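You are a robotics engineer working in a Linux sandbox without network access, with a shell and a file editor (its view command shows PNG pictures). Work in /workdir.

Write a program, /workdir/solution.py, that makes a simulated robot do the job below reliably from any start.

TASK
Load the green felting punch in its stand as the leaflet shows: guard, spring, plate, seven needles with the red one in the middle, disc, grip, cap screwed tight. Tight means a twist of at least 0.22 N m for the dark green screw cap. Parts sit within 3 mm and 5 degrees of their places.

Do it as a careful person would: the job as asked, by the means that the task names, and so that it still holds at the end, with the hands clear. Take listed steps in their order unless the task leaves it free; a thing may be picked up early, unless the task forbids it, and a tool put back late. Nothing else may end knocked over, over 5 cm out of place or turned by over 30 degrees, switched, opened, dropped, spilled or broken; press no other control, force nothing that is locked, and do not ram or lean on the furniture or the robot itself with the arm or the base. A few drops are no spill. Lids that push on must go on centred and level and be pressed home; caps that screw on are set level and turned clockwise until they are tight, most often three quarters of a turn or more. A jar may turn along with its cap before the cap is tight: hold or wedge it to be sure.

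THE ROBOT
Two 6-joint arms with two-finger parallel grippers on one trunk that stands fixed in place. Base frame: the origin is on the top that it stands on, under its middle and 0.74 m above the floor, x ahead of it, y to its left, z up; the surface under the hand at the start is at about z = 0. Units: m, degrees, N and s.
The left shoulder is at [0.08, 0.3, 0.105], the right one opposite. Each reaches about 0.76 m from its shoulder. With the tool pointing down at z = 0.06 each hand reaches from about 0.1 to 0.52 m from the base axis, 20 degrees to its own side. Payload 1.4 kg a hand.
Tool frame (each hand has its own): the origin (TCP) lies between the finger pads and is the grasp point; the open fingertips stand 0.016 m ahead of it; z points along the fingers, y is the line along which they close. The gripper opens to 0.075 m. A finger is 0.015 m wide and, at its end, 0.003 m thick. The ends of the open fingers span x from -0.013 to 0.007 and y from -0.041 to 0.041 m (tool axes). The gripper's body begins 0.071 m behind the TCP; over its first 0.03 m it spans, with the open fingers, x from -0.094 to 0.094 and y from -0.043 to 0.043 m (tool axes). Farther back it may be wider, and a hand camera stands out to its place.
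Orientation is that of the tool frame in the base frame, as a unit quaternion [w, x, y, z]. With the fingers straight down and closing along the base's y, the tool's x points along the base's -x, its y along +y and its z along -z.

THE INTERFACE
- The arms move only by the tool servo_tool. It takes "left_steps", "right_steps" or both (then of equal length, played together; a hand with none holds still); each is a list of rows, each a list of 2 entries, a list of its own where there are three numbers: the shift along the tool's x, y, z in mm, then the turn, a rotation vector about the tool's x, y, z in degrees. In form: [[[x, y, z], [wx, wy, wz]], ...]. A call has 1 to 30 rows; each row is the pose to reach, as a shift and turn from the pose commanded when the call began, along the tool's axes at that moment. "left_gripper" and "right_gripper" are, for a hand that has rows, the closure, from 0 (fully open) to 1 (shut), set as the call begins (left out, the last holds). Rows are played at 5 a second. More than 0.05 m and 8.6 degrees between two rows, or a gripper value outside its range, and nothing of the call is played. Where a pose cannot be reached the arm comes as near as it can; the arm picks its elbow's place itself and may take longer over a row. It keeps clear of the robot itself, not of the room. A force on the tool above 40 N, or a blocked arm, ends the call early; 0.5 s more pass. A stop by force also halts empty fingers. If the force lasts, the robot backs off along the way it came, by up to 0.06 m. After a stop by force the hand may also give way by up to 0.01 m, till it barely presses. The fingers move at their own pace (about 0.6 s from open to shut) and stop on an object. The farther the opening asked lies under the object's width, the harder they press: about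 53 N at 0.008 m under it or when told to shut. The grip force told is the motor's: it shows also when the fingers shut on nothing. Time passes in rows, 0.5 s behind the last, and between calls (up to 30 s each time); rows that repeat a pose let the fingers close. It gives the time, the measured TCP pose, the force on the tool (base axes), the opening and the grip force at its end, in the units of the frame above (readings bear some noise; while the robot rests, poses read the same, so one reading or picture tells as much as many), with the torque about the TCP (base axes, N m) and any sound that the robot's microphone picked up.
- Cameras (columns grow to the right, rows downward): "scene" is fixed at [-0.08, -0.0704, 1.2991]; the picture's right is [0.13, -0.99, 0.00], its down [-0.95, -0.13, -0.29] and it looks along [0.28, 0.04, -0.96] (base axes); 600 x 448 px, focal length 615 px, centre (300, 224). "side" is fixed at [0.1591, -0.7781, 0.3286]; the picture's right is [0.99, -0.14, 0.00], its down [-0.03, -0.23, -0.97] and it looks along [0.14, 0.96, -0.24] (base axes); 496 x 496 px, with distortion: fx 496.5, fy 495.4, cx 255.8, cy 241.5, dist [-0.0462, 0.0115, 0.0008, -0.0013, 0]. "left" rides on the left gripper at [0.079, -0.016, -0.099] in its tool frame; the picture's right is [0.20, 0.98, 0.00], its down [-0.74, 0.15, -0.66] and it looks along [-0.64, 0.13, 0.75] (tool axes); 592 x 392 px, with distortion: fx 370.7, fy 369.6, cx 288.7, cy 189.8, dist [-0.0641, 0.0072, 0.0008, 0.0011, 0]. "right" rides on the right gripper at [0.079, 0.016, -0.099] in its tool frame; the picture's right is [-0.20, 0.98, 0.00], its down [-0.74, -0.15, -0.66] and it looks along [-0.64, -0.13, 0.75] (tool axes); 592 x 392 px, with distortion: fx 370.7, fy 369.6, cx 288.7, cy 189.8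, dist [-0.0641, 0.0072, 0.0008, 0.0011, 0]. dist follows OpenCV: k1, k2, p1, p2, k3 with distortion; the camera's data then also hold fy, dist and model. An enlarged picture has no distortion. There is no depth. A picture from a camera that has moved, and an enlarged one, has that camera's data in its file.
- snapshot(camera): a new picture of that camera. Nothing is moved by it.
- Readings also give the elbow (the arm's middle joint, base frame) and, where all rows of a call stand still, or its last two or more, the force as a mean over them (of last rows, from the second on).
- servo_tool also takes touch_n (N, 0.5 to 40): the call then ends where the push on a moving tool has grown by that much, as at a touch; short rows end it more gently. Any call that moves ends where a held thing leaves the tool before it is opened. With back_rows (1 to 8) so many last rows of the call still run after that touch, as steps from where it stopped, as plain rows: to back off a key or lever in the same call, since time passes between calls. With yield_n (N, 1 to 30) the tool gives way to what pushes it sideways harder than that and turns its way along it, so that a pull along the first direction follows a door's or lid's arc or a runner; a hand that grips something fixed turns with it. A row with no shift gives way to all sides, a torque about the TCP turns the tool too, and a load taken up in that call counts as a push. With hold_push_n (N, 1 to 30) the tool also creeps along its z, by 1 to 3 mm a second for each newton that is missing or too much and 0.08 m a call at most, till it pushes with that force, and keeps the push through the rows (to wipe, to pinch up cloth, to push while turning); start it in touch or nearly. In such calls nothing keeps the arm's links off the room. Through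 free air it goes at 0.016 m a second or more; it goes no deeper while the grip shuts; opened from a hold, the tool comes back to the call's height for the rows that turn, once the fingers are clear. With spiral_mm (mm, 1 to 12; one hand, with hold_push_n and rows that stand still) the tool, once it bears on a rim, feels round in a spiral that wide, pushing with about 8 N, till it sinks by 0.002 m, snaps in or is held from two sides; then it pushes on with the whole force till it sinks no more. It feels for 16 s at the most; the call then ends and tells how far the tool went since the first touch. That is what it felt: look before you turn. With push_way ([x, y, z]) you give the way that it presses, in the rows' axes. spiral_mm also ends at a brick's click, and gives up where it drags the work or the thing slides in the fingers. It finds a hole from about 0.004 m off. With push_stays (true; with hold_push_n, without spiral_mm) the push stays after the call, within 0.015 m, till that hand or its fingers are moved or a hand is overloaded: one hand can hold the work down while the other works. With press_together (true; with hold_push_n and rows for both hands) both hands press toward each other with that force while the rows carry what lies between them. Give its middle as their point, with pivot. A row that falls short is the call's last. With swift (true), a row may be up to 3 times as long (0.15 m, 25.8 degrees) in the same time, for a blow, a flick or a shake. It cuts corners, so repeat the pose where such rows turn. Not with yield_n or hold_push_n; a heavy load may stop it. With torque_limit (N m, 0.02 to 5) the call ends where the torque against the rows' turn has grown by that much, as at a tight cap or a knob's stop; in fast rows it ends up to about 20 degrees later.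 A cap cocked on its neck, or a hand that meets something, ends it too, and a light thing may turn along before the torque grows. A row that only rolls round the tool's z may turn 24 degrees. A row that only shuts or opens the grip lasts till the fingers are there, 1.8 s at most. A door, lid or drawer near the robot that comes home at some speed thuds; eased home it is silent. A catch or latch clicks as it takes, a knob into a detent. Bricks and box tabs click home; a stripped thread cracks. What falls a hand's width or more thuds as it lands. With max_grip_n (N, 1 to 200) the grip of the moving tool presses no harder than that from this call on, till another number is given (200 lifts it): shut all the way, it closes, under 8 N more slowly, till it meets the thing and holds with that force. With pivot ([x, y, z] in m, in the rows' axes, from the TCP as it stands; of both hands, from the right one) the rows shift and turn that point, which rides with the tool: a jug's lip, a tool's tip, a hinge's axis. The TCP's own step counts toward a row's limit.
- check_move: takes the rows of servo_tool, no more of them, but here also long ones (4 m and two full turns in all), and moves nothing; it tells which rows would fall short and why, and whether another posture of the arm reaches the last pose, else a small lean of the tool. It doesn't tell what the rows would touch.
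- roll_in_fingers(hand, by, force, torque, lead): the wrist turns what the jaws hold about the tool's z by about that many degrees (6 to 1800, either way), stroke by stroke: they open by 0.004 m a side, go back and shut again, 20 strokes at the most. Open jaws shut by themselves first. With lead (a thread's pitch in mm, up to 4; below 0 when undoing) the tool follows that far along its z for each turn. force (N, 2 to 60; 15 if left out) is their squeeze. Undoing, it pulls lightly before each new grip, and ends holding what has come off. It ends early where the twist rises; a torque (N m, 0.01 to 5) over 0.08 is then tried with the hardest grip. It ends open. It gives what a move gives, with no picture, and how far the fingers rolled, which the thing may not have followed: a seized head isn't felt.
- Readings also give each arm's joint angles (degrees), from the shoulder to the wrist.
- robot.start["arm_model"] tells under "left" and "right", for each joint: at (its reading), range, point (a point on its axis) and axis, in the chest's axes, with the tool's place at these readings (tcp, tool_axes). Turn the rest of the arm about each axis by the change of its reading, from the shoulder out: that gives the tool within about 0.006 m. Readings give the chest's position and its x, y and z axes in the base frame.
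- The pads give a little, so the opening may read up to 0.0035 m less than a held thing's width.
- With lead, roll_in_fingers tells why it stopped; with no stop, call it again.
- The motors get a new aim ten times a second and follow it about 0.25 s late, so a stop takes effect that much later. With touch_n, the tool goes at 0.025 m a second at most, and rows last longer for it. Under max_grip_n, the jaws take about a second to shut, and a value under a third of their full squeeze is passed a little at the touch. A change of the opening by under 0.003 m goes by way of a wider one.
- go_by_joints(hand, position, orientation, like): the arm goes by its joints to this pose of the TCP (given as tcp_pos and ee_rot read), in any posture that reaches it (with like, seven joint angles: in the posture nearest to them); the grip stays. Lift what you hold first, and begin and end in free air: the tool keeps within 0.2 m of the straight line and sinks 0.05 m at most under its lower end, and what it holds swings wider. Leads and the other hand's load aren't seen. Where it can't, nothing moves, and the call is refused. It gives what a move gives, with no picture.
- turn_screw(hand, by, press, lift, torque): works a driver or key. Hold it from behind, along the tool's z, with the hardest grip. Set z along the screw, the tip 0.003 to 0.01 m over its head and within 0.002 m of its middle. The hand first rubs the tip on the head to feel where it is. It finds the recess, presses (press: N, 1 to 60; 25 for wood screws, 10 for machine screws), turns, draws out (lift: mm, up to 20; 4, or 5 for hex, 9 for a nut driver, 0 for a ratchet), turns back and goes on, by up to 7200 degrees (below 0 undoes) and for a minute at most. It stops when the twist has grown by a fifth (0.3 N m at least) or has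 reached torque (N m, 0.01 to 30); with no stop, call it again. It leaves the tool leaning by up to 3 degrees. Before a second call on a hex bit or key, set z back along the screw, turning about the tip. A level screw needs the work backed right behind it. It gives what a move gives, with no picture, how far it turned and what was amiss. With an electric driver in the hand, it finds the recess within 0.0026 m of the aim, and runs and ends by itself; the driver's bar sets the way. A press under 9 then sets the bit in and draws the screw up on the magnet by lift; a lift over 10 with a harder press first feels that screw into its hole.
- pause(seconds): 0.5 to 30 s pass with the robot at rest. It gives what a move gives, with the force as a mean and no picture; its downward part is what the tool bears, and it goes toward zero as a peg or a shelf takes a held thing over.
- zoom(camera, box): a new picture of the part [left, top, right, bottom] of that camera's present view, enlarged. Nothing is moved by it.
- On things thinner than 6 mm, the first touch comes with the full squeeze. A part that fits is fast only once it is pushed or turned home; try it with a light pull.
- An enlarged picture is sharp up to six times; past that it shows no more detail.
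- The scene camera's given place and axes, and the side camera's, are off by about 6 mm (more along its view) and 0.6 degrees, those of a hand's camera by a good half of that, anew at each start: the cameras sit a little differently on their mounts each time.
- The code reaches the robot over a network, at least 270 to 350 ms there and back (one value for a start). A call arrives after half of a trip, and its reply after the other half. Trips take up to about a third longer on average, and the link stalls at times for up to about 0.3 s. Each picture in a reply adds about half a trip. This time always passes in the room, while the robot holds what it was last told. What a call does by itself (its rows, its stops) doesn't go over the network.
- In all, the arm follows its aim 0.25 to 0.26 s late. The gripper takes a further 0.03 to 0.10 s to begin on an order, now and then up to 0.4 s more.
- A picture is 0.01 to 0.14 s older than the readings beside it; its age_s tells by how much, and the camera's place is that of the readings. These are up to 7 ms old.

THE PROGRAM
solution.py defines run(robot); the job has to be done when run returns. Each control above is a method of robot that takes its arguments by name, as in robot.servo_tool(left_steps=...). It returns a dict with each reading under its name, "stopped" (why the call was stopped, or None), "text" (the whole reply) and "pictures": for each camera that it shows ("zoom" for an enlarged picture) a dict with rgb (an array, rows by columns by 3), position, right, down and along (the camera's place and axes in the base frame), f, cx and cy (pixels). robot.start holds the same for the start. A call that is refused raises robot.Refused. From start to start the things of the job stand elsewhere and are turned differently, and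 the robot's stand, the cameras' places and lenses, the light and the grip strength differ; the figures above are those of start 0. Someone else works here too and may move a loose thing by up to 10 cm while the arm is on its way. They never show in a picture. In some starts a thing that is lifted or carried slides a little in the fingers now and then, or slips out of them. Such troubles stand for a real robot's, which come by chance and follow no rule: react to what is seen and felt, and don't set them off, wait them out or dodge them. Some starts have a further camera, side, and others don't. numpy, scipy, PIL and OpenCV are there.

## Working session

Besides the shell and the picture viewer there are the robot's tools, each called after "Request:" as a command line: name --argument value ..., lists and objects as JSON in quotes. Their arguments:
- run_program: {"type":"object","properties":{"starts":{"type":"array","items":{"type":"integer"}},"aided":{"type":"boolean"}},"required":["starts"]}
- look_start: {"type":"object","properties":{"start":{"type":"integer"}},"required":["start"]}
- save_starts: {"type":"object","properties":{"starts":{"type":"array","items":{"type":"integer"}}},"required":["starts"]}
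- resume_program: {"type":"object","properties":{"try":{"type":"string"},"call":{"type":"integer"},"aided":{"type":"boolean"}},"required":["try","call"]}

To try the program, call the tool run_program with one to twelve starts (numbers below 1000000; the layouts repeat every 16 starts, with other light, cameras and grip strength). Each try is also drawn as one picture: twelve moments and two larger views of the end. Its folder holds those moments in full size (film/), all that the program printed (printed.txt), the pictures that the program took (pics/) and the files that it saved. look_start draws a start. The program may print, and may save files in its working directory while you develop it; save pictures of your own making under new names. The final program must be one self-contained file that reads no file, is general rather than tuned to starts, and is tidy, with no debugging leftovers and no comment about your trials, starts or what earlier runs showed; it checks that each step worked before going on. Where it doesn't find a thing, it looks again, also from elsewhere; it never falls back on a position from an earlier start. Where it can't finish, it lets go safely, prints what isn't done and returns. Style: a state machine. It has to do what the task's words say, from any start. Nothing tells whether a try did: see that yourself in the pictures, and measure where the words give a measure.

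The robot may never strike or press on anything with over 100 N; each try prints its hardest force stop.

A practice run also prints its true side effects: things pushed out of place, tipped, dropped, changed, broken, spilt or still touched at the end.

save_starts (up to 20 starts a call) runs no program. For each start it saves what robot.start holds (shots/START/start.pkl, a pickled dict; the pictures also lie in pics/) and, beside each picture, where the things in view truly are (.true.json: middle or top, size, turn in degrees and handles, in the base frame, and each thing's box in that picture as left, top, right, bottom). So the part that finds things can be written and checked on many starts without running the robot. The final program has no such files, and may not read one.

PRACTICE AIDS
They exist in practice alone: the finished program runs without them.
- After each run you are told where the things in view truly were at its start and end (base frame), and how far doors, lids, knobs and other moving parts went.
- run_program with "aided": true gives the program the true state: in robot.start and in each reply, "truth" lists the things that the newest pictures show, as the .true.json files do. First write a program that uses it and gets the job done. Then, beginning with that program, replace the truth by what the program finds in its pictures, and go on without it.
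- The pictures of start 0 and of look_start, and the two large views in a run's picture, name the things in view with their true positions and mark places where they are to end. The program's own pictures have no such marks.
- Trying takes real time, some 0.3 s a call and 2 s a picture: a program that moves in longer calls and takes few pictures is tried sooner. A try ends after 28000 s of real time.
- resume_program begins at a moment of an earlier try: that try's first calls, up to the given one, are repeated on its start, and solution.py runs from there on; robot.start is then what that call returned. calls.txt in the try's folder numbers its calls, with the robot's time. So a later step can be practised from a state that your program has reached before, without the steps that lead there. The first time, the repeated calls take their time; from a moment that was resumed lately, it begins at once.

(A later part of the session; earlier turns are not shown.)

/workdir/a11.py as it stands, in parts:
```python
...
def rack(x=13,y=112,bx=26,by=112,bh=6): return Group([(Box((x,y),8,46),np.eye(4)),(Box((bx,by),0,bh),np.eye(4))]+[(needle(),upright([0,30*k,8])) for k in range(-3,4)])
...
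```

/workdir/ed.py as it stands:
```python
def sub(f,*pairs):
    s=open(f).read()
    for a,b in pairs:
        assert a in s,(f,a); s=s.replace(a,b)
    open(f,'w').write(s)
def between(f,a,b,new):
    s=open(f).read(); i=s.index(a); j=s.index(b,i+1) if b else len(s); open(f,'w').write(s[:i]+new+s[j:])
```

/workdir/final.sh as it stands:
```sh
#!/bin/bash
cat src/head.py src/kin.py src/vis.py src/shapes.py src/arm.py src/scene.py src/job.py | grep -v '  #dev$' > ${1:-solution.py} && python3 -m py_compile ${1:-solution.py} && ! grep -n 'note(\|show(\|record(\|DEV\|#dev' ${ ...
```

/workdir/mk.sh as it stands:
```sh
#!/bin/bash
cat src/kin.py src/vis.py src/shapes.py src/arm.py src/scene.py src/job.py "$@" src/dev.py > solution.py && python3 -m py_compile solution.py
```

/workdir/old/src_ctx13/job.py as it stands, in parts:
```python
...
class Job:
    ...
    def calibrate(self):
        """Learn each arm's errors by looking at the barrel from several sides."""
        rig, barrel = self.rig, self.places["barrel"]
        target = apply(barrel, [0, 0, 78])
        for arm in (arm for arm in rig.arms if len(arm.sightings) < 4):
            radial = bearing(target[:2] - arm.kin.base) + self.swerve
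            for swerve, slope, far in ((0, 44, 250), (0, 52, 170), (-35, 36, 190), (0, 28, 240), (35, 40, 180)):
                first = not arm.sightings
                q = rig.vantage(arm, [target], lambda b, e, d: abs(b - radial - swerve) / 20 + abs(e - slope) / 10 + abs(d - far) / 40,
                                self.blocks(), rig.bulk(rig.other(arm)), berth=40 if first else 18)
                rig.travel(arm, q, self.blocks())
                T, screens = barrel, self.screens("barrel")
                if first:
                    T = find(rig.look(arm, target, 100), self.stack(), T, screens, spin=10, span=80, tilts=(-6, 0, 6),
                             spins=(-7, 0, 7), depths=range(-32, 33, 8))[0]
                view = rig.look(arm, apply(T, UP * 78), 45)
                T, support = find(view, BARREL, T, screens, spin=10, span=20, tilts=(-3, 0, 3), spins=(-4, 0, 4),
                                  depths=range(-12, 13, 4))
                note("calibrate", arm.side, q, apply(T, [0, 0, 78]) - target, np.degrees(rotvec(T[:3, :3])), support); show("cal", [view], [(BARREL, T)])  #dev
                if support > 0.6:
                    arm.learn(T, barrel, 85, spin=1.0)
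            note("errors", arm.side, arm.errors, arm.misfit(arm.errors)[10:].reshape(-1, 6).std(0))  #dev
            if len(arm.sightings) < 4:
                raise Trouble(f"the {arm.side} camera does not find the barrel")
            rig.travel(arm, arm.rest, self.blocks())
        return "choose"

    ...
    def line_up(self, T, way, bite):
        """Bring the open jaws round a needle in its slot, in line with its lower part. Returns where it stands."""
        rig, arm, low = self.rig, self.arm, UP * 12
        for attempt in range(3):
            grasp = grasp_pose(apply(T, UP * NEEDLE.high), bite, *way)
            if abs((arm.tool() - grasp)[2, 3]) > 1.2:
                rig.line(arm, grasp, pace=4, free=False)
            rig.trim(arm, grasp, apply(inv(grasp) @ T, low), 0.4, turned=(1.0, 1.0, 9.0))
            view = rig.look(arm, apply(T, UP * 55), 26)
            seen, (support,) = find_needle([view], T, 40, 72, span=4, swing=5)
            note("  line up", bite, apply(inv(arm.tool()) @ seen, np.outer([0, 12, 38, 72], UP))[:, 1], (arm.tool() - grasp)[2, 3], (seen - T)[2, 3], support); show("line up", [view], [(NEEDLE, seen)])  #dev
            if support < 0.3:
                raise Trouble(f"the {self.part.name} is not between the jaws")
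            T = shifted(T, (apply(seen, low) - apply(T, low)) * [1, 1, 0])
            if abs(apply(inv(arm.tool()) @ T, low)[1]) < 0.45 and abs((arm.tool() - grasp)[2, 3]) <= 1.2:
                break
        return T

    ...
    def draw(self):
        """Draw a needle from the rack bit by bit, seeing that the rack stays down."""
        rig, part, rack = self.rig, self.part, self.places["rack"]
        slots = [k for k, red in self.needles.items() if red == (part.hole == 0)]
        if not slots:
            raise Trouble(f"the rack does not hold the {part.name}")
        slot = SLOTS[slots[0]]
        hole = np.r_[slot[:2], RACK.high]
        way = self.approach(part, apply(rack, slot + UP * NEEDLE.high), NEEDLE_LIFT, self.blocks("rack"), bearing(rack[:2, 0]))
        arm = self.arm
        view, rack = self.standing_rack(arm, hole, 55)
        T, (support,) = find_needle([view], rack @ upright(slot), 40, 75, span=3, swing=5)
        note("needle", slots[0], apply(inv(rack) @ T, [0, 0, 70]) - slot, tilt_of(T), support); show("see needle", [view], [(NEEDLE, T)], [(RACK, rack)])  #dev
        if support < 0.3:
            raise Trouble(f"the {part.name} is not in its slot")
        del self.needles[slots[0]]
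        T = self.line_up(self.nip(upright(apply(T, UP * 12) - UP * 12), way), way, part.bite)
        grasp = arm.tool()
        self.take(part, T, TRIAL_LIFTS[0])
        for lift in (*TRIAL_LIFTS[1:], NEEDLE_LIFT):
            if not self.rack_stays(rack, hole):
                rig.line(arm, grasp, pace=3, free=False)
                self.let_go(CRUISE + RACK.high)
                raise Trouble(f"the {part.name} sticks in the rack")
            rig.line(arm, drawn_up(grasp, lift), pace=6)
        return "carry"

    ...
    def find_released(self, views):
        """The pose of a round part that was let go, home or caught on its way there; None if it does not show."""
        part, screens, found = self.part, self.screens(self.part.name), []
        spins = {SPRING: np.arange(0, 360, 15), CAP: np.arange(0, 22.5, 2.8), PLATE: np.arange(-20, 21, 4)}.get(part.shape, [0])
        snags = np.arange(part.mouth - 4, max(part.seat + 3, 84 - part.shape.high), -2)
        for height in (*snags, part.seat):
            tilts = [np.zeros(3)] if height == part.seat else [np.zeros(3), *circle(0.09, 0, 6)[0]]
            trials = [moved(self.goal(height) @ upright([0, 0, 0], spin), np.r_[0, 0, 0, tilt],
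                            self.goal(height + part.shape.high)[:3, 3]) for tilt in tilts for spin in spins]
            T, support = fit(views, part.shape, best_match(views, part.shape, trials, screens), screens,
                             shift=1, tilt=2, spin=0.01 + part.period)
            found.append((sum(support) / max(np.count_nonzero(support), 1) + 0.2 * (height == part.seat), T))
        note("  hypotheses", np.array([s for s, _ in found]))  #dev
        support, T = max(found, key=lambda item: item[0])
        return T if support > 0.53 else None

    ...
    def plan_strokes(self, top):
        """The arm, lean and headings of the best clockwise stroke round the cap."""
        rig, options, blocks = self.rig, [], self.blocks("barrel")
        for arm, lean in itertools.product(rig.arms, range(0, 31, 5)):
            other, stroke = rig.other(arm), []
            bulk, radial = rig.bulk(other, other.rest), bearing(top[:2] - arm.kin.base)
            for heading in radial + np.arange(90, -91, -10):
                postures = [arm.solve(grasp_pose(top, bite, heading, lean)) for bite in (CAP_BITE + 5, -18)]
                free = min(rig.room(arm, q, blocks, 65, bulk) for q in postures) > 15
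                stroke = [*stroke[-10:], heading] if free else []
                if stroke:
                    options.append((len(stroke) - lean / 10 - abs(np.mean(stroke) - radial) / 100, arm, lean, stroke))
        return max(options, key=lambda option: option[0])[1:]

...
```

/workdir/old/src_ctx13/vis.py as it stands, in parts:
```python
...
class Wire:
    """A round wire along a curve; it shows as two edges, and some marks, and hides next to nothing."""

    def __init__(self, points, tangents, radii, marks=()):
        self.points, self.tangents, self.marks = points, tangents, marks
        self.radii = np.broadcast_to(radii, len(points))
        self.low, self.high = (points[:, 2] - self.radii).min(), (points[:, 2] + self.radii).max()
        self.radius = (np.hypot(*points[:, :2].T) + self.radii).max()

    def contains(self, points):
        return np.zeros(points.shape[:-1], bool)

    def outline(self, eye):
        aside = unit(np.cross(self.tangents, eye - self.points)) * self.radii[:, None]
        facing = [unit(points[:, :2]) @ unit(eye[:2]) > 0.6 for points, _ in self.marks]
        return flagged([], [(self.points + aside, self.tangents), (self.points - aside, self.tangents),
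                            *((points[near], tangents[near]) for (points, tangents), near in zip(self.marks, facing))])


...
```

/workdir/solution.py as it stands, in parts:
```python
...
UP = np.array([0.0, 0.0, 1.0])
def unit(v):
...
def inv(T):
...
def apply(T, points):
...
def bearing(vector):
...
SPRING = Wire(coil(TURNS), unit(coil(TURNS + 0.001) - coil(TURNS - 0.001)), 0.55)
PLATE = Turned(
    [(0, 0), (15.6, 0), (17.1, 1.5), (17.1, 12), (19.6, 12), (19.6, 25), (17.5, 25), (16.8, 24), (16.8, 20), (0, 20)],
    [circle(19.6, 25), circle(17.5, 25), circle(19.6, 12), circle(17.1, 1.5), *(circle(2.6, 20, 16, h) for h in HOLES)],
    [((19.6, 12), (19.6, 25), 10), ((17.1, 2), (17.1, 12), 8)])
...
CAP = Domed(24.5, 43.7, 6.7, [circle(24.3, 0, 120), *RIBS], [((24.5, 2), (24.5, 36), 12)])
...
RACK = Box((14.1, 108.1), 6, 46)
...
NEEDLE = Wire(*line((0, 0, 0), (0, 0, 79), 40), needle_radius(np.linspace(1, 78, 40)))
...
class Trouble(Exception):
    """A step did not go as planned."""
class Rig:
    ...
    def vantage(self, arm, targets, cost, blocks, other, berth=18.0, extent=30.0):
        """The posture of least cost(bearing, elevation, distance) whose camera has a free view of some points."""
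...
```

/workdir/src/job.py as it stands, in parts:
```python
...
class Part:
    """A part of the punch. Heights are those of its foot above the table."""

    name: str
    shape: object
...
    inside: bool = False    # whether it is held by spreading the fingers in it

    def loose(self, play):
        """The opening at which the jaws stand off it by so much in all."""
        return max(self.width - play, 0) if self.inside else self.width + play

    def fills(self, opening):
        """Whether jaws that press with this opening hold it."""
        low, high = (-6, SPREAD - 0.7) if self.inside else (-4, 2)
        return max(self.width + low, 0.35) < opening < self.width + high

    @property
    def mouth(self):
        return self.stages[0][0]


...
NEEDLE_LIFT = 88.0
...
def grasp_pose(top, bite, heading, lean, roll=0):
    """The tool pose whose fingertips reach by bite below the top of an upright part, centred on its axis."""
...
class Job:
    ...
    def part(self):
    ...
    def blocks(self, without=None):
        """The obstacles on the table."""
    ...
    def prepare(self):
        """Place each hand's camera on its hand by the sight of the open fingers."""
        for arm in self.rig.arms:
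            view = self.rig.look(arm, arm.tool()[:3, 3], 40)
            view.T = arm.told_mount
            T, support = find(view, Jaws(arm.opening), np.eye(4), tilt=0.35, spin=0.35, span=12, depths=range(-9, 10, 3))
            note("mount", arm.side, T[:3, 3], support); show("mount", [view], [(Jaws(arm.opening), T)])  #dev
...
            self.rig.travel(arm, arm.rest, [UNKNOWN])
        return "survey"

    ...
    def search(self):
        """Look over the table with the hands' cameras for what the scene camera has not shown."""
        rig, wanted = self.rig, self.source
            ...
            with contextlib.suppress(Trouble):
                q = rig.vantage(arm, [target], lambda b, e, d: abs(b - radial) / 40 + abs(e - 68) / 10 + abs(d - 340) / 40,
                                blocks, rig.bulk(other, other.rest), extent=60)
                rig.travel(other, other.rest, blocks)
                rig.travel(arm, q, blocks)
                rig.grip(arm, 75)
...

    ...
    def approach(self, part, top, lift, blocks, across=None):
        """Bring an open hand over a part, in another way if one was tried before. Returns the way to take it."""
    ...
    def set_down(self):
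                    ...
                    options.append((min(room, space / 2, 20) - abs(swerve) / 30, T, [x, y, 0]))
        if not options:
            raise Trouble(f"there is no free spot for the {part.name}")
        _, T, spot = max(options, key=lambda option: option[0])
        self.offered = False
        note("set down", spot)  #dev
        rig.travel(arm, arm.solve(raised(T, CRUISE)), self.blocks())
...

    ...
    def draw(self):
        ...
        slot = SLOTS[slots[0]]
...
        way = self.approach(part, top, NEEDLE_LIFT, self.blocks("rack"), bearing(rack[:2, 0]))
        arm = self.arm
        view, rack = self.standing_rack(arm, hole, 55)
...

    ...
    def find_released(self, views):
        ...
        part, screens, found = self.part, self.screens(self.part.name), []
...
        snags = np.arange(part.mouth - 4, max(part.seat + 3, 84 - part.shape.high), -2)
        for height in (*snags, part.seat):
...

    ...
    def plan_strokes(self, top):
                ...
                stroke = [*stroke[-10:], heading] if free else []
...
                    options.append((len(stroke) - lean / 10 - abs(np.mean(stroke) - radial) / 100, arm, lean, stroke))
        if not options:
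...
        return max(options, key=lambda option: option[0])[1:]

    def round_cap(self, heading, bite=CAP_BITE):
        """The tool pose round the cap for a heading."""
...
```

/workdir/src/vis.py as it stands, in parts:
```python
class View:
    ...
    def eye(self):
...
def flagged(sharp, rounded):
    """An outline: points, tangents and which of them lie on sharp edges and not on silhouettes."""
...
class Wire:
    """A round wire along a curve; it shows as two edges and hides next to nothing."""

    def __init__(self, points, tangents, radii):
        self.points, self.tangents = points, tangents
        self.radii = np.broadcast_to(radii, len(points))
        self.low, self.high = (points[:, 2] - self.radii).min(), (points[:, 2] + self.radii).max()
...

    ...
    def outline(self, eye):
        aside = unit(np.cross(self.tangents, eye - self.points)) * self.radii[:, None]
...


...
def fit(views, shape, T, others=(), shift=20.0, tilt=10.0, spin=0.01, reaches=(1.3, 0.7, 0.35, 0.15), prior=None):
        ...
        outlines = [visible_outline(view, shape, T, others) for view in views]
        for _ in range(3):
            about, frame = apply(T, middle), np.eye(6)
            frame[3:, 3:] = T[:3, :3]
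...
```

```bash
cd /workdir && cp -r src old/src_ctx13 && grep -n "Wire(" src/*.py | cut -c1-140 && python3 - <<'EOF'
from ed import *
sub('src/vis.py',
('''it shows as two edges, and some marks, and hides next to nothing."""

    def __init__(self, points, tangents, radii, marks=()):
        self.points, self.tangents, self.marks = points, tangents, marks
''','''it shows as two edges and hides next to nothing."""

    def __init__(self, points, tangents, radii):
        self.points, self.tangents = points, tangents
'''),
('''        facing = [unit(points[:, :2]) @ unit(eye[:2]) > 0.6 for points, _ in self.marks]
        return flagged([], [(self.points + aside, self.tangents), (self.points - aside, self.tangents),
                            *((points[near], tangents[near]) for (points, tangents), near in zip(self.marks, facing))])
''','''        return flagged([], [(self.points + aside, self.tangents), (self.points - aside, self.tangents)])
'''))
sub('src/job.py',
('''    width: float    # between the jaws
    bite: float     # how far the fingertips reach below its top
    stages: tuple   # heights on its way in, each with how well it has to be centred there, if it is in sight
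    seat: float     # where it rests when it is home
    period: float = 0    # the turn after which it looks the same again, if it is not simply round
    hole: int = 0      # its place among the plate's holes
    inside: bool = False    # whether''','''    width: float            # between the jaws
    bite: float             # how far the fingertips reach below its top
    stages: tuple           # heights on its way in, each with how well it has to be centred there, if it is in sight
    seat: float             # where it rests when it is home
    period: float = 0       # the turn after which it looks the same again, if it is not simply round
    hole: int = 0           # its place among the plate's holes
    inside: bool = False    # whether'''),
('''            arm.mount = inv(T) @ arm.told_mount
''','''            arm.mount = inv(T) @ arm.told_mount if support > 0.4 else arm.told_mount
'''),
('''        for attempt in range(3):
            grasp = grasp_pose(apply(T, UP * NEEDLE.high), bite''','''        for _ in range(3):
            grasp = grasp_pose(apply(T, UP * NEEDLE.high), bite'''),
('''                q = rig.vantage(arm, [target], lambda b, e, d: abs(b - radial - swerve) / 20 + abs(e - slope) / 10 + abs(d - far) / 40,
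''','''                q = rig.vantage(arm, [target],
                                lambda b, e, d: abs(b - radial - swerve) / 20 + abs(e - slope) / 10 + abs(d - far) / 40,
'''),
('''        hole = np.r_[slot[:2], RACK.high]
        way = self.approach(part, apply(rack, slot + UP * NEEDLE.high), NEEDLE_LIFT, self.blocks("rack"), bearing(rack[:2, 0]))
''','''        hole, top = np.r_[slot[:2], RACK.high], apply(rack, slot + UP * NEEDLE.high)
        way = self.approach(part, top, NEEDLE_LIFT, self.blocks("rack"), bearing(rack[:2, 0]))
'''),
('''        spins = {SPRING: np.arange(0, 360, 15), CAP: np.arange(0, 22.5, 2.8), PLATE: np.arange(-20, 21, 4)}.get(part.shape, [0])
''','''        spins = {SPRING: range(0, 360, 15), CAP: np.arange(0, 22.5, 2.8), PLATE: range(-20, 21, 4)}.get(part.shape, [0])
'''),
('''        return max(options, key=lambda option: option[0])[1:]

    def round_cap''','''        if not options:
            raise Trouble("no hand has room to turn the cap")
        return max(options, key=lambda option: option[0])[1:]

    def round_cap'''),
('''                if stroke:
                    options.append((len(stroke)''','''                if len(stroke) > 1:
                    options.append((len(stroke)'''))
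EOF
./mk.sh && timeout 300 python3 fake.py 3 | cut -c1-200 && ./final.sh && cp solution.py old/final_a.py && wc solution.py
```

```text
src/shapes.py:25:SPRING = Wire(coil(TURNS), unit(coil(TURNS + 0.001) - coil(TURNS - 0.001)), 0.55)
src/shapes.py:56:NEEDLE = Wire(*line((0, 0, 0), (0, 0, 79), 40), needle_radius(np.linspace(1, 78, 40)))
Not done: tightening the cap
3 828 1176 21 guard 2.13 L(-10,20,0) spring 0.15 L(-60,20,0) plate 0.6 L(-20,20,0) red n1.47 L(-30,25,0) n1 2.51 L(-40,25,0) n2 1.86 L(-40,25,0) n3 1.09 L(-30,25,0) n4 1.13 L(-30,25,0) n5 1.2 L(-20,25
  1990  12677 101684 solution.py
```

Request:
run_program --starts '[200,201,202,203,204,205,206,207,208,209]'

```text
start 200: the program ran to its end; ended at 1262 s after 855 calls; force stops 0; side effects: none; picture: runs/058_start200/film.png
truly, at the start (base frame, m): clear guard tube middle [0.158, -0.126, 0.018], turned 1.0 degrees; guard spring middle [0.245, 0.095, 0.012], turned 167.0 degrees; white needle plate middle [0.181, 0.246, 0.013], turned 12.0 degrees; red topped needle middle [0.361, 0.122, 0.047], turned -21.0 degrees; yellow topped needle middle [0.35, 0.095, 0.047], turned -21.0 degrees; yellow topped needle middle [0.339, 0.067, 0.047], turned -21.0 degrees; yellow topped needle middle [0.404, 0.234, 0.047], turned -21.0 degrees; yellow topped needle middle [0.393, 0.206, 0.047], turned -21.0 degrees; yellow topped needle middle [0.382, 0.178, 0.047], turned -21.0 degrees; yellow topped needle middle [0.371, 0.15, 0.047], turned -21.0 degrees; black pressure disc middle [0.383, -0.007, 0.007], turned -50.0 degrees; orange grip ring middle [0.389, -0.122, 0.01], turned -158.0 degrees; dark green screw cap middle [0.194, -0.02, 0.022], turned -178.0 degrees; beech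 needle rack middle [0.369, 0.151, 0.023], turned -111.0 degrees; folded teal t-shirt middle [0.293, -0.424, 0.03], turned -89.0 degrees; folded teal t-shirt middle [0.299, -0.419, 0.01], turned -91.0 degrees
truly, at the end (base frame, m): clear guard tube middle [0.265, -0.079, 0.038], turned -2.0 degrees; guard spring middle [0.265, -0.079, 0.067], turned 144.0 degrees; white needle plate middle [0.264, -0.079, 0.093], turned -92.0 degrees; red topped needle middle [0.266, -0.082, 0.062], turned -65.0 degrees; yellow topped needle middle [0.274, -0.087, 0.062], turned -61.0 degrees; yellow topped needle middle [0.266, -0.091, 0.062], turned -62.0 degrees; yellow topped needle middle [0.258, -0.086, 0.062], turned -62.0 degrees; yellow topped needle middle [0.258, -0.077, 0.062], turned -66.0 degrees; yellow topped needle middle [0.266, -0.073, 0.062], turned -63.0 degrees; yellow topped needle middle [0.274, -0.078, 0.062], turned -65.0 degrees; black pressure disc middle [0.265, -0.079, 0.109], turned -76.0 degrees; orange grip ring middle [0.266, -0.08, 0.07], turned -144.0 degrees; dark green screw cap middle [0.265, -0.08, 0.102], turned 179.0 degrees; folded teal t-shirt middle [0.293, -0.424, 0.03], turned -89.0 degrees; folded teal t-shirt middle [0.299, -0.419, 0.01], turned -91.0 degrees; mended teal t-shirt middle [0.549, -0.417, 0.033], its own corners (two of the hem, then the upper outer ends) [[0.451, -0.443, 0.002], [0.542, -0.455, 0.002], [0.622, -0.484, 0.003], [0.508, -0.348, 0.003]], the middle of its top edge [0.651, -0.383, 0.009], 22% lying open

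start 201: the program ran to its end; ended at 1334 s after 878 calls; force stops 0; side effects: none; picture: runs/058_start201/film.png
truly, at the start (base frame, m): clear guard tube middle [0.357, 0.163, 0.018], turned 157.0 degrees; guard spring middle [0.157, 0.13, 0.012], turned -52.0 degrees; white needle plate middle [0.237, 0.362, 0.013], turned -84.0 degrees; red topped needle middle [0.282, 0.135, 0.047], turned 0.0 degrees; yellow topped needle middle [0.282, 0.075, 0.047], turned 0.0 degrees; yellow topped needle middle [0.282, 0.255, 0.047], turned 0.0 degrees; yellow topped needle middle [0.282, 0.225, 0.047], turned 0.0 degrees; yellow topped needle middle [0.282, 0.195, 0.047], turned 0.0 degrees; yellow topped needle middle [0.282, 0.165, 0.047], turned 0.0 degrees; black pressure disc middle [0.306, -0.184, 0.007], turned -81.0 degrees; orange grip ring middle [0.174, -0.19, 0.01], turned -111.0 degrees; dark green screw cap middle [0.28, -0.116, 0.022], turned -123.0 degrees; mended teal t-shirt middle [0.499, -0.367, 0.033], its own corners (two of the hem, then the upper outer ends) [[0.401, -0.393, 0.002], [0.492, -0.405, 0.002], [0.572, -0.434, 0.003], [0.458, -0.298, 0.003]], the middle of its top edge [0.601, -0.333, 0.009], 22% lying open; folded teal t-shirt middle [0.243, -0.374, 0.03], turned -89.0 degrees; beech needle rack middle [0.28, 0.165, 0.023], turned -90.0 degrees; folded teal t-shirt middle [0.249, -0.369, 0.01], turned -91.0 degrees
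truly, at the end (base frame, m): clear guard tube middle [0.215, -0.029, 0.038], turned 118.0 degrees; guard spring middle [0.215, -0.03, 0.067], turned -32.0 degrees; white needle plate middle [0.215, -0.029, 0.093], turned 148.0 degrees; red topped needle middle [0.216, -0.032, 0.062], turned -67.0 degrees; yellow topped needle middle [0.216, -0.041, 0.062], turned -66.0 degrees; yellow topped needle middle [0.208, -0.036, 0.062], turned -70.0 degrees; yellow topped needle middle [0.208, -0.027, 0.062], turned -66.0 degrees; yellow topped needle middle [0.216, -0.023, 0.062], turned -68.0 degrees; yellow topped needle middle [0.224, -0.027, 0.062], turned -69.0 degrees; orange grip ring middle [0.214, -0.03, 0.07], turned -98.0 degrees; dark green screw cap middle [0.215, -0.03, 0.102], turned -112.0 degrees; folded teal t-shirt middle [0.243, -0.374, 0.03], turned -89.0 degrees; folded teal t-shirt middle [0.249, -0.369, 0.01], turned -91.0 degrees; mended teal t-shirt middle [0.499, -0.367, 0.033], its own corners (two of the hem, then the upper outer ends) [[0.401, -0.393, 0.002], [0.492, -0.405, 0.002], [0.572, -0.434, 0.003], [0.458, -0.298, 0.003]], the middle of its top edge [0.601, -0.333, 0.009], 22% lying open; beech needle rack middle [0.282, 0.165, 0.023], turned -90.0 degrees

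start 202: the program ran to its end; ended at 1429 s after 1103 calls; force stops 0; side effects: none; picture: runs/058_start202/film.png
truly, at the start (base frame, m): clear guard tube middle [0.01, 0.112, 0.018], turned -144.0 degrees; guard spring middle [0.134, 0.027, 0.012], turned -120.0 degrees; white needle plate middle [0.165, 0.226, 0.013], turned 70.0 degrees; red topped needle middle [0.311, -0.026, 0.047], turned 3.0 degrees; yellow topped needle middle [0.313, -0.056, 0.047], turned 3.0 degrees; yellow topped needle middle [0.314, -0.086, 0.047], turned 3.0 degrees; yellow topped needle middle [0.305, 0.094, 0.047], turned 3.0 degrees; yellow topped needle middle [0.306, 0.064, 0.047], turned 3.0 degrees; yellow topped needle middle [0.308, 0.034, 0.047], turned 3.0 degrees; yellow topped needle middle [0.309, 0.004, 0.047], turned 3.0 degrees; black pressure disc middle [0.138, -0.303, 0.007], turned 100.0 degrees; orange grip ring middle [0.322, -0.242, 0.01], turned -22.0 degrees; dark green screw cap middle [0.138, -0.119, 0.022], turned 116.0 degrees; mended teal t-shirt middle [0.499, -0.467, 0.033], its own corners (two of the hem, then the upper outer ends) [[0.401, -0.493, 0.002], [0.492, -0.505, 0.002], [0.572, -0.534, 0.003], [0.458, -0.398, 0.003]], the middle of its top edge [0.601, -0.433, 0.009], 22% lying open; green punch barrel middle [0.215, -0.13, 0.07], turned -90.0 degrees; folded teal t-shirt middle [0.243, -0.474, 0.03], turned -89.0 degrees
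truly, at the end (base frame, m): clear guard tube middle [0.215, -0.13, 0.038], turned -143.0 degrees; guard spring middle [0.214, -0.13, 0.067], turned -118.0 degrees; white needle plate middle [0.214, -0.129, 0.093], turned -30.0 degrees; red topped needle middle [0.215, -0.127, 0.063], turned 46.0 degrees; yellow topped needle middle [0.223, -0.132, 0.062], turned 46.0 degrees; yellow topped needle middle [0.216, -0.136, 0.062], turned 46.0 degrees; yellow topped needle middle [0.208, -0.136, 0.062], turned -56.0 degrees; yellow topped needle middle [0.207, -0.127, 0.062], turned -70.0 degrees; yellow topped needle middle [0.216, -0.12, 0.062], turned -7.0 degrees; yellow topped needle middle [0.223, -0.123, 0.062], turned 39.0 degrees; black pressure disc middle [0.138, -0.303, 0.007], turned 100.0 degrees; orange grip ring middle [0.322, -0.242, 0.01], turned -22.0 degrees; dark green screw cap middle [0.138, -0.119, 0.022], turned 116.0 degrees; folded teal t-shirt middle [0.243, -0.474, 0.03], turned -89.0 degrees; folded teal t-shirt middle [0.249, -0.469, 0.01], turned -91.0 degrees; mended teal t-shirt middle [0.499, -0.467, 0.033], its own corners (two of the hem, then the upper outer ends) [[0.401, -0.493, 0.002], [0.492, -0.505, 0.002], [0.572, -0.534, 0.003], [0.458, -0.398, 0.003]], the middle of its top edge [0.601, -0.433, 0.009], 22% lying open
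Trouble in draw: the needle 2 sticks in the rack
Trouble in pick: no hand can take the disc
Trouble in pick: the right arm was stopped: out of reach
Trouble in pick: the right arm was stopped: out of reach
Trouble in pick: no hand can take the disc
Trouble in pick: the right arm was stopped: out of reach
Trouble in pick: the right arm was stopped: out of reach
Not done: disc, grip, cap, tightening the cap

start 203: the program ran to its end; ended at 1396 s after 940 calls; force stops 0; side effects: none; picture: runs/058_start203/film.png
truly, at the start (base frame, m): clear guard tube middle [0.1, -0.047, 0.018], turned -145.0 degrees; guard spring middle [0.225, 0.115, 0.012], turned -113.0 degrees; white needle plate middle [0.196, 0.28, 0.013], turned 77.0 degrees; black pressure disc middle [0.308, -0.24, 0.007], turned -166.0 degrees; orange grip ring middle [0.35, -0.139, 0.01], turned 70.0 degrees; dark green screw cap middle [0.146, -0.22, 0.022], turned 93.0 degrees; folded teal t-shirt middle [0.293, -0.424, 0.03], turned -89.0 degrees; folded teal t-shirt middle [0.299, -0.419, 0.01], turned -91.0 degrees; beech needle rack middle [0.343, 0.118, 0.023], turned -77.0 degrees; mended teal t-shirt middle [0.549, -0.417, 0.033], its own corners (two of the hem, then the upper outer ends) [[0.451, -0.443, 0.002], [0.542, -0.455, 0.002], [0.622, -0.484, 0.003], [0.508, -0.348, 0.003]], the middle of its top edge [0.651, -0.383, 0.009], 22% lying open; green punch barrel middle [0.265, -0.08, 0.07], turned -90.0 degrees; punch leaflet middle [0.561, 0.023, 0.133], turned -95.0 degrees
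truly, at the end (base frame, m): clear guard tube middle [0.266, -0.08, 0.038], turned -150.0 degrees; guard spring middle [0.265, -0.08, 0.067], turned -121.0 degrees; white needle plate middle [0.265, -0.079, 0.093], turned -31.0 degrees; black pressure disc middle [0.265, -0.079, 0.109], turned -139.0 degrees; orange grip ring middle [0.264, -0.08, 0.07], turned 98.0 degrees; dark green screw cap middle [0.265, -0.08, 0.102], turned 125.0 degrees; folded teal t-shirt middle [0.293, -0.424, 0.03], turned -89.0 degrees; folded teal t-shirt middle [0.299, -0.419, 0.01], turned -91.0 degrees; mended teal t-shirt middle [0.549, -0.417, 0.033], its own corners (two of the hem, then the upper outer ends) [[0.451, -0.443, 0.002], [0.542, -0.455, 0.002], [0.622, -0.484, 0.003], [0.508, -0.348, 0.003]], the middle of its top edge [0.651, -0.383, 0.009], 22% lying open; green punch barrel middle [0.265, -0.08, 0.07], turned -90.0 degrees; beech needle rack middle [0.345, 0.118, 0.023], turned -76.0 degrees
Trouble in pick: the guard is not where it was

start 204: the program ran to its end; ended at 1179 s after 842 calls; force stops 0; side effects: none; picture: runs/058_start204/film.png
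truly, at the start (base frame, m): clear guard tube middle [0.133, 0.03, 0.018], turned -136.0 degrees; guard spring middle [0.218, 0.035, 0.012], turned -109.0 degrees; white needle plate middle [0.222, 0.232, 0.013], turned 106.0 degrees; red topped needle middle [0.329, 0.117, 0.047], turned -1.0 degrees; yellow topped needle middle [0.328, 0.087, 0.047], turned -1.0 degrees; yellow topped needle middle [0.327, 0.057, 0.047], turned -1.0 degrees; yellow topped needle middle [0.331, 0.237, 0.047], turned -1.0 degrees; yellow topped needle middle [0.331, 0.207, 0.047], turned -1.0 degrees; yellow topped needle middle [0.33, 0.177, 0.047], turned -1.0 degrees; yellow topped needle middle [0.329, 0.147, 0.047], turned -1.0 degrees; black pressure disc middle [0.262, -0.237, 0.007], turned 169.0 degrees; orange grip ring middle [0.135, -0.069, 0.01], turned -108.0 degrees; dark green screw cap middle [0.179, -0.156, 0.022], turned -77.0 degrees; beech needle rack middle [0.327, 0.147, 0.023], turned -91.0 degrees; folded teal t-shirt middle [0.293, -0.424, 0.03], turned -89.0 degrees; folded teal t-shirt middle [0.299, -0.419, 0.01], turned -91.0 degrees
truly, at the end (base frame, m): clear guard tube middle [0.264, -0.08, 0.038], turned -124.0 degrees; guard spring middle [0.264, -0.08, 0.067], turned -110.0 degrees; white needle plate middle [0.266, -0.079, 0.093], turned -33.0 degrees; red topped needle middle [0.267, -0.082, 0.062], turned -65.0 degrees; yellow topped needle middle [0.275, -0.087, 0.062], turned -65.0 degrees; yellow topped needle middle [0.267, -0.091, 0.062], turned -66.0 degrees; yellow topped needle middle [0.259, -0.086, 0.062], turned -62.0 degrees; yellow topped needle middle [0.259, -0.077, 0.062], turned -65.0 degrees; yellow topped needle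 middle [0.267, -0.073, 0.062], turned -67.0 degrees; yellow topped needle middle [0.275, -0.078, 0.062], turned -63.0 degrees; orange grip ring middle [0.265, -0.08, 0.07], turned -131.0 degrees; dark green screw cap middle [0.265, -0.08, 0.102], turned -84.0 degrees; folded teal t-shirt middle [0.293, -0.424, 0.03], turned -89.0 degrees; folded teal t-shirt middle [0.299, -0.419, 0.01], turned -91.0 degrees; mended teal t-shirt middle [0.549, -0.417, 0.033], its own corners (two of the hem, then the upper outer ends) [[0.451, -0.443, 0.002], [0.542, -0.455, 0.002], [0.622, -0.484, 0.003], [0.508, -0.348, 0.003]], the middle of its top edge [0.651, -0.383, 0.009], 22% lying open; beech needle rack middle [0.329, 0.147, 0.023], turned -91.0 degrees

start 205: the program ran to its end; ended at 1197 s after 857 calls; force stops 0; side effects: none; picture: runs/058_start205/film.png
truly, at the start (base frame, m): clear guard tube middle [0.236, 0.228, 0.018], turned 90.0 degrees; guard spring middle [0.213, 0.16, 0.012], turned -118.0 degrees; white needle plate middle [0.004, 0.114, 0.013], turned -178.0 degrees; red topped needle middle [0.334, 0.071, 0.047], turned 1.0 degrees; yellow topped needle middle [0.334, 0.041, 0.047], turned 1.0 degrees; yellow topped needle middle [0.335, 0.011, 0.047], turned 1.0 degrees; yellow topped needle middle [0.332, 0.191, 0.047], turned 1.0 degrees; yellow topped needle middle [0.333, 0.161, 0.047], turned 1.0 degrees; yellow topped needle middle [0.333, 0.131, 0.047], turned 1.0 degrees; yellow topped needle middle [0.333, 0.101, 0.047], turned 1.0 degrees; black pressure disc middle [0.079, -0.075, 0.007], turned 102.0 degrees; orange grip ring middle [0.207, -0.154, 0.01], turned -76.0 degrees; dark green screw cap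 middle [0.316, -0.192, 0.022], turned -158.0 degrees; mended teal t-shirt middle [0.499, -0.367, 0.033], its own corners (two of the hem, then the upper outer ends) [[0.401, -0.393, 0.002], [0.492, -0.405, 0.002], [0.572, -0.434, 0.003], [0.458, -0.298, 0.003]], the middle of its top edge [0.601, -0.333, 0.009], 22% lying open; punch leaflet middle [0.502, 0.105, 0.133], turned -88.0 degrees; beech needle rack middle [0.331, 0.101, 0.023], turned -89.0 degrees
truly, at the end (base frame, m): clear guard tube middle [0.215, -0.03, 0.038], turned 23.0 degrees; guard spring middle [0.214, -0.03, 0.067], turned -115.0 degrees; white needle plate middle [0.215, -0.03, 0.093], turned -152.0 degrees; red topped needle middle [0.216, -0.033, 0.062], turned -73.0 degrees; yellow topped needle middle [0.216, -0.024, 0.062], turned -74.0 degrees; yellow topped needle middle [0.224, -0.028, 0.062], turned -66.0 degrees; yellow topped needle middle [0.224, -0.037, 0.062], turned -67.0 degrees; yellow topped needle middle [0.216, -0.042, 0.062], turned -65.0 degrees; yellow topped needle middle [0.208, -0.037, 0.062], turned -67.0 degrees; yellow topped needle middle [0.208, -0.028, 0.062], turned -67.0 degrees; black pressure disc middle [0.215, -0.029, 0.109], turned 77.0 degrees; orange grip ring middle [0.214, -0.03, 0.07], turned -105.0 degrees; dark green screw cap middle [0.215, -0.03, 0.102], turned -128.0 degrees; folded teal t-shirt middle [0.243, -0.374, 0.03], turned -89.0 degrees; folded teal t-shirt middle [0.249, -0.369, 0.01], turned -91.0 degrees; mended teal t-shirt middle [0.499, -0.367, 0.033], its own corners (two of the hem, then the upper outer ends) [[0.401, -0.393, 0.002], [0.492, -0.405, 0.002], [0.572, -0.434, 0.003], [0.458, -0.298, 0.003]], the middle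 of its top edge [0.601, -0.333, 0.009], 22% lying open

start 206: the program ran to its end; ended at 1320 s after 886 calls; force stops 0; side effects: none; picture: runs/058_start206/film.png
truly, at the start (base frame, m): clear guard tube middle [0.125, -0.159, 0.018], turned -71.0 degrees; guard spring middle [0.165, 0.071, 0.012], turned -88.0 degrees; white needle plate middle [0.106, 0.087, 0.013], turned -65.0 degrees; black pressure disc middle [0.347, -0.195, 0.007], turned -6.0 degrees; orange grip ring middle [0.208, -0.185, 0.01], turned 58.0 degrees; dark green screw cap middle [0.144, -0.056, 0.022], turned 112.0 degrees; folded teal t-shirt middle [0.293, -0.424, 0.03], turned -89.0 degrees; folded teal t-shirt middle [0.299, -0.419, 0.01], turned -91.0 degrees; mended teal t-shirt middle [0.549, -0.417, 0.033], its own corners (two of the hem, then the upper outer ends) [[0.451, -0.443, 0.002], [0.542, -0.455, 0.002], [0.622, -0.484, 0.003], [0.508, -0.348, 0.003]], the middle of its top edge [0.651, -0.383, 0.009], 22% lying open; beech needle rack middle [0.329, 0.12, 0.023], turned -97.0 degrees; punch leaflet middle [0.49, 0.072, 0.133], turned -91.0 degrees; green punch barrel middle [0.265, -0.08, 0.07], turned -90.0 degrees
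truly, at the end (base frame, m): clear guard tube middle [0.265, -0.08, 0.038], turned -40.0 degrees; guard spring middle [0.264, -0.08, 0.067], turned -91.0 degrees; white needle plate middle [0.265, -0.08, 0.093], turned -32.0 degrees; black pressure disc middle [0.266, -0.079, 0.109], turned 15.0 degrees; orange grip ring middle [0.265, -0.08, 0.07], turned 74.0 degrees; dark green screw cap middle [0.265, -0.08, 0.102], turned 49.0 degrees; folded teal t-shirt middle [0.293, -0.424, 0.03], turned -89.0 degrees; folded teal t-shirt middle [0.299, -0.419, 0.01], turned -91.0 degrees; mended teal t-shirt middle [0.549, -0.417, 0.033], its own corners (two of the hem, then the upper outer ends) [[0.451, -0.443, 0.002], [0.542, -0.455, 0.002], [0.622, -0.484, 0.003], [0.508, -0.348, 0.003]], the middle of its top edge [0.651, -0.383, 0.009], 22% lying open; green punch barrel middle [0.265, -0.08, 0.07], turned -92.0 degrees; beech needle rack middle [0.33, 0.12, 0.023], turned -97.0 degrees
Trouble in pick: the cap is not where it was

start 207: the program ran to its end; ended at 1317 s after 852 calls; force stops 0; side effects: none; picture: runs/058_start207/film.png
truly, at the start (base frame, m): clear guard tube middle [0.232, 0.155, 0.018], turned 91.0 degrees; guard spring middle [0.241, 0.059, 0.012], turned -105.0 degrees; white needle plate middle [0.301, 0.255, 0.013], turned 123.0 degrees; yellow topped needle middle [0.381, 0.031, 0.047], turned 17.0 degrees; yellow topped needle middle [0.39, 0.002, 0.047], turned 17.0 degrees; black pressure disc middle [0.141, -0.16, 0.007], turned 1.0 degrees; orange grip ring middle [0.376, -0.166, 0.01], turned 60.0 degrees; dark green screw cap middle [0.162, -0.067, 0.022], turned 57.0 degrees; folded teal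 t-shirt middle [0.293, -0.424, 0.03], turned -89.0 degrees; folded teal t-shirt middle [0.299, -0.419, 0.01], turned -91.0 degrees; mended teal t-shirt middle [0.549, -0.417, 0.033], its own corners (two of the hem, then the upper outer ends) [[0.451, -0.443, 0.002], [0.542, -0.455, 0.002], [0.622, -0.484, 0.003], [0.508, -0.348, 0.003]], the middle of its top edge [0.651, -0.383, 0.009], 22% lying open; beech needle rack middle [0.362, 0.088, 0.023], turned -73.0 degrees; green punch barrel middle [0.265, -0.08, 0.07], turned -90.0 degrees; punch leaflet middle [0.54, -0.068, 0.133], turned -88.0 degrees
truly, at the end (base frame, m): clear guard tube middle [0.265, -0.08, 0.038], turned 64.0 degrees; guard spring middle [0.264, -0.08, 0.067], turned -123.0 degrees; white needle plate middle [0.266, -0.08, 0.093], turned 88.0 degrees; yellow topped needle middle [0.267, -0.073, 0.062], turned -69.0 degrees; yellow topped needle middle [0.276, -0.074, 0.062], turned 48.0 degrees; black pressure disc middle [0.266, -0.079, 0.109], turned 12.0 degrees; orange grip ring middle [0.265, -0.08, 0.07], turned 103.0 degrees; dark green screw cap middle [0.265, -0.08, 0.102], turned 28.0 degrees; folded teal t-shirt middle [0.293, -0.424, 0.03], turned -89.0 degrees; folded teal t-shirt middle [0.299, -0.419, 0.01], turned -91.0 degrees; mended teal t-shirt middle [0.549, -0.417, 0.033], its own corners (two of the hem, then the upper outer ends) [[0.451, -0.443, 0.002], [0.542, -0.455, 0.002], [0.622, -0.484, 0.003], [0.508, -0.348, 0.003]], the middle of its top edge [0.651, -0.383, 0.009], 22% lying open; green punch barrel middle [0.265, -0.08, 0.07], turned -92.0 degrees; beech needle rack middle [0.363, 0.088, 0.023], turned -73.0 degrees
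Trouble in pick: the jaws have not got hold of the grip

start 208: the program ran to its end; ended at 1238 s after 854 calls; force stops 0; side effects: none; picture: runs/058_start208/film.png
truly, at the start (base frame, m): clear guard tube middle [0.395, 0.05, 0.018], turned -106.0 degrees; guard spring middle [0.127, 0.062, 0.012], turned -66.0 degrees; white needle plate middle [0.171, 0.214, 0.013], turned -75.0 degrees; red topped needle middle [0.318, 0.086, 0.047], turned -4.0 degrees; yellow topped needle middle [0.316, 0.056, 0.047], turned -4.0 degrees; yellow topped needle middle [0.322, 0.146, 0.047], turned -4.0 degrees; yellow topped needle middle [0.32, 0.116, 0.047], turned -4.0 degrees; black pressure disc middle [0.386, -0.07, 0.007], turned 136.0 degrees; orange grip ring middle [0.265, -0.167, 0.01], turned -101.0 degrees; dark green screw cap middle [0.318, -0.26, 0.022], turned -25.0 degrees; folded teal t-shirt middle [0.293, -0.424, 0.03], turned -89.0 degrees; folded teal t-shirt middle [0.299, -0.419, 0.01], turned -91.0 degrees; beech needle rack middle [0.318, 0.116, 0.023], turned -94.0 degrees; mended teal t-shirt middle [0.549, -0.417, 0.033], its own corners (two of the hem, then the upper outer ends) [[0.451, -0.443, 0.002], [0.542, -0.455, 0.002], [0.622, -0.484, 0.003], [0.508, -0.348, 0.003]], the middle of its top edge [0.651, -0.383, 0.009], 22% lying open; green punch barrel middle [0.265, -0.08, 0.07], turned -90.0 degrees; punch leaflet middle [0.575, -0.021, 0.133], turned -78.0 degrees
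truly, at the end (base frame, m): clear guard tube middle [0.266, -0.08, 0.038], turned -120.0 degrees; white needle plate middle [0.265, -0.08, 0.093], turned -152.0 degrees; red topped needle middle [0.266, -0.082, 0.062], turned -65.0 degrees; yellow topped needle middle [0.274, -0.078, 0.062], turned -65.0 degrees; yellow topped needle middle [0.259, -0.077, 0.062], turned -48.0 degrees; yellow topped needle middle [0.266, -0.073, 0.062], turned -63.0 degrees; black pressure disc middle [0.265, -0.079, 0.109], turned 131.0 degrees; orange grip ring middle [0.266, -0.08, 0.07], turned -134.0 degrees; dark green screw cap middle [0.265, -0.08, 0.102], turned 5.0 degrees; folded teal t-shirt middle [0.293, -0.424, 0.03], turned -89.0 degrees; folded teal t-shirt middle [0.299, -0.419, 0.01], turned -91.0 degrees; mended teal t-shirt middle [0.549, -0.417, 0.033], its own corners (two of the hem, then the upper outer ends) [[0.451, -0.443, 0.002], [0.542, -0.455, 0.002], [0.622, -0.484, 0.003], [0.508, -0.348, 0.003]], the middle of its top edge [0.651, -0.383, 0.009], 22% lying open; green punch barrel middle [0.265, -0.08, 0.07], turned -91.0 degrees; beech needle rack middle [0.319, 0.116, 0.023], turned -94.0 degrees

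start 209: the program ran to its end; ended at 1245 s after 840 calls; force stops 0; side effects: none; picture: runs/058_start209/film.png
truly, at the start (base frame, m): clear guard tube middle [0.138, -0.154, 0.018], turned -65.0 degrees; guard spring middle [0.267, 0.175, 0.012], turned -53.0 degrees; white needle plate middle [0.204, 0.316, 0.013], turned -54.0 degrees; red topped needle middle [0.393, 0.207, 0.047], turned 11.0 degrees; yellow topped needle middle [0.399, 0.178, 0.047], turned 11.0 degrees; yellow topped needle middle [0.371, 0.325, 0.047], turned 11.0 degrees; yellow topped needle middle [0.376, 0.296, 0.047], turned 11.0 degrees; yellow topped needle middle [0.382, 0.266, 0.047], turned 11.0 degrees; yellow topped needle middle [0.388, 0.237, 0.047], turned 11.0 degrees; black pressure disc middle [0.286, -0.114, 0.007], turned -72.0 degrees; orange grip ring middle [0.37, -0.115, 0.01], turned -105.0 degrees; dark green screw cap middle [0.133, 0.028, 0.022], turned 114.0 degrees; beech needle rack middle [0.385, 0.236, 0.023], turned -79.0 degrees; folded teal t-shirt middle [0.293, -0.324, 0.03], turned -89.0 degrees; folded teal t-shirt middle [0.299, -0.319, 0.01], turned -91.0 degrees; mended teal t-shirt middle [0.549, -0.317, 0.033], its own corners (two of the hem, then the upper outer ends) [[0.451, -0.343, 0.002], [0.542, -0.355, 0.002], [0.622, -0.384, 0.003], [0.508, -0.248, 0.003]], the middle of its top edge [0.651, -0.283, 0.009], 22% lying open
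truly, at the end (base frame, m): clear guard tube middle [0.265, 0.021, 0.038], turned -39.0 degrees; guard spring middle [0.264, 0.021, 0.067], turned -78.0 degrees; red topped needle middle [0.266, 0.018, 0.062], turned -55.0 degrees; yellow topped needle middle [0.274, 0.014, 0.062], turned -57.0 degrees; yellow topped needle middle [0.258, 0.014, 0.062], turned -54.0 degrees; yellow topped needle middle [0.258, 0.023, 0.062], turned -57.0 degrees; yellow topped needle middle [0.266, 0.027, 0.062], turned -57.0 degrees; yellow topped needle middle [0.274, 0.023, 0.062], turned -55.0 degrees; orange grip ring middle [0.265, 0.021, 0.07], turned -79.0 degrees; dark green screw cap middle [0.265, 0.02, 0.102], turned 122.0 degrees; folded teal t-shirt middle [0.293, -0.324, 0.03], turned -89.0 degrees; folded teal t-shirt middle [0.299, -0.319, 0.01], turned -91.0 degrees; beech needle rack middle [0.385, 0.236, 0.023], turned -79.0 degrees; mended teal t-shirt middle [0.549, -0.317, 0.033], its own corners (two of the hem, then the upper outer ends) [[0.451, -0.343, 0.002], [0.542, -0.355, 0.002], [0.622, -0.384, 0.003], [0.508, -0.248, 0.003]], the middle of its top edge [0.651, -0.283, 0.009], 22% lying open
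```

```bash
cd /workdir; ls runs/058_start202 runs/058_start202/film; ls runs/058_start202/pics | tail -5; grep -n "" runs/058_start202/calls.txt | sed -n '760,800p' | cut -c1-150; for r in runs/*_start{10,42,58,74,90,106}; do echo "$r $(grep 'grasp plan disc\|TROUBLE.*disc\|TROUBLE pick\|TROUBLE set' $r/notes.txt 2>/dev/null| cut -c1-70 | sed 's/grasp plan disc//' | tr '\n' ' ')"; done | cut -c1-420
```

```text
runs/058_start202:
calls.txt
film
film.png
pics
printed.txt
solution.py

runs/058_start202/film:
00_0s.png
01_48s.png
02_82s.png
03_138s.png
04_219s.png
05_341s.png
06_473s.png
07_656s.png
08_808s.png
09_999s.png
10_1171s.png
11_1429s.png
912_zoom.png
913_zoom.json
913_zoom.png
914_zoom.json
914_zoom.png
760:760 1050.6 s zoom
761:761 1051.2 s zoom
762:762 1051.8 s zoom
763:763 1052.3 s zoom
764:764 1052.9 s zoom
765:765 1053.5 s zoom
766:766 1058.3 s zoom
767:767 1062.9 s servo_tool
768:768 1063.4 s check_move
769:769 1063.8 s check_move
770:770 1064.3 s check_move
771:771 1064.7 s check_move
772:772 1065.1 s check_move
773:773 1065.6 s check_move
774:774 1067.1 s servo_tool
775:775 1067.5 s check_move
776:776 1067.9 s check_move
777:777 1068.2 s check_move
778:778 1068.6 s check_move
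779:779 1069.0 s check_move
780:780 1072.7 s servo_tool
781:781 1073.1 s check_move
782:782 1073.6 s check_move
783:783 1073.9 s check_move
784:784 1074.4 s check_move
785:785 1074.7 s check_move
786:786 1075.2 s check_move
787:787 1076.7 s servo_tool
788:788 1077.1 s check_move
789:789 1077.6 s check_move
790:790 1078.0 s check_move
791:791 1078.5 s check_move
792:792 1079.0 s check_move
793:793 1082.5 s servo_tool
794:794 1082.8 s check_move
795:795 1083.2 s check_move
796:796 1083.6 s check_move
797:797 1084.0 s check_move
798:798 1084.4 s check_move
799:799 1084.9 s check_move
800:800 1086.4 s servo_tool
runs/008_start10 
runs/014_start42 [494]  33.27 right (50, -5, 6) [501]  33.39 right (-60, -15, -6) [528]  33.41 right (-50, -5, -6) [555]  33.61 right (60, -15, 6) [559] TROUBLE pick the right arm was stopped: out of reach [574]  33.27 right (50, -5, 6) [613]  33.39 right (-60, -15, -6) [652]  33.41 right (-50, -5, -6) [691]  33.61 right (60, -15, 6) [695] TROUBLE pick the right arm was stopped: out of reach [710]  33.27 right (50, -
runs/016_start42 
runs/017_start58 [151] TROUBLE pick the left arm was stopped: out of reach 
runs/024_start58 [218] TROUBLE pick the robot is in its own way at the plate [572]  19.24 right (-30, -10, -12) [590]  0.1 right (80, 20, 0) 
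runs/025_start74 [525]  21.79 right (-30, -10, -12) [549]  0.88 right (-20, 20, 0) 
runs/027_start90 [170] TROUBLE pick the plate is not where it was [545]  20.99 right (-30, -15, -12) [553]  21.42 right (60, -20, 12) [595]  26.56 left (30, -40, -12) [604]  23.31 right (60, -25, 6) [640]  24.7 right (50, -20, 12) [660]  2.34 right (-10, 15, 0) 
runs/039_start106 [500]  23.1 right (60, -20, 12) [526]  25.82 left (30, -40, -12) [535]  23.47 right (-30, -15, -12) [555]  2.03 right (-10, 15, 0) 
runs/049_start106 
```

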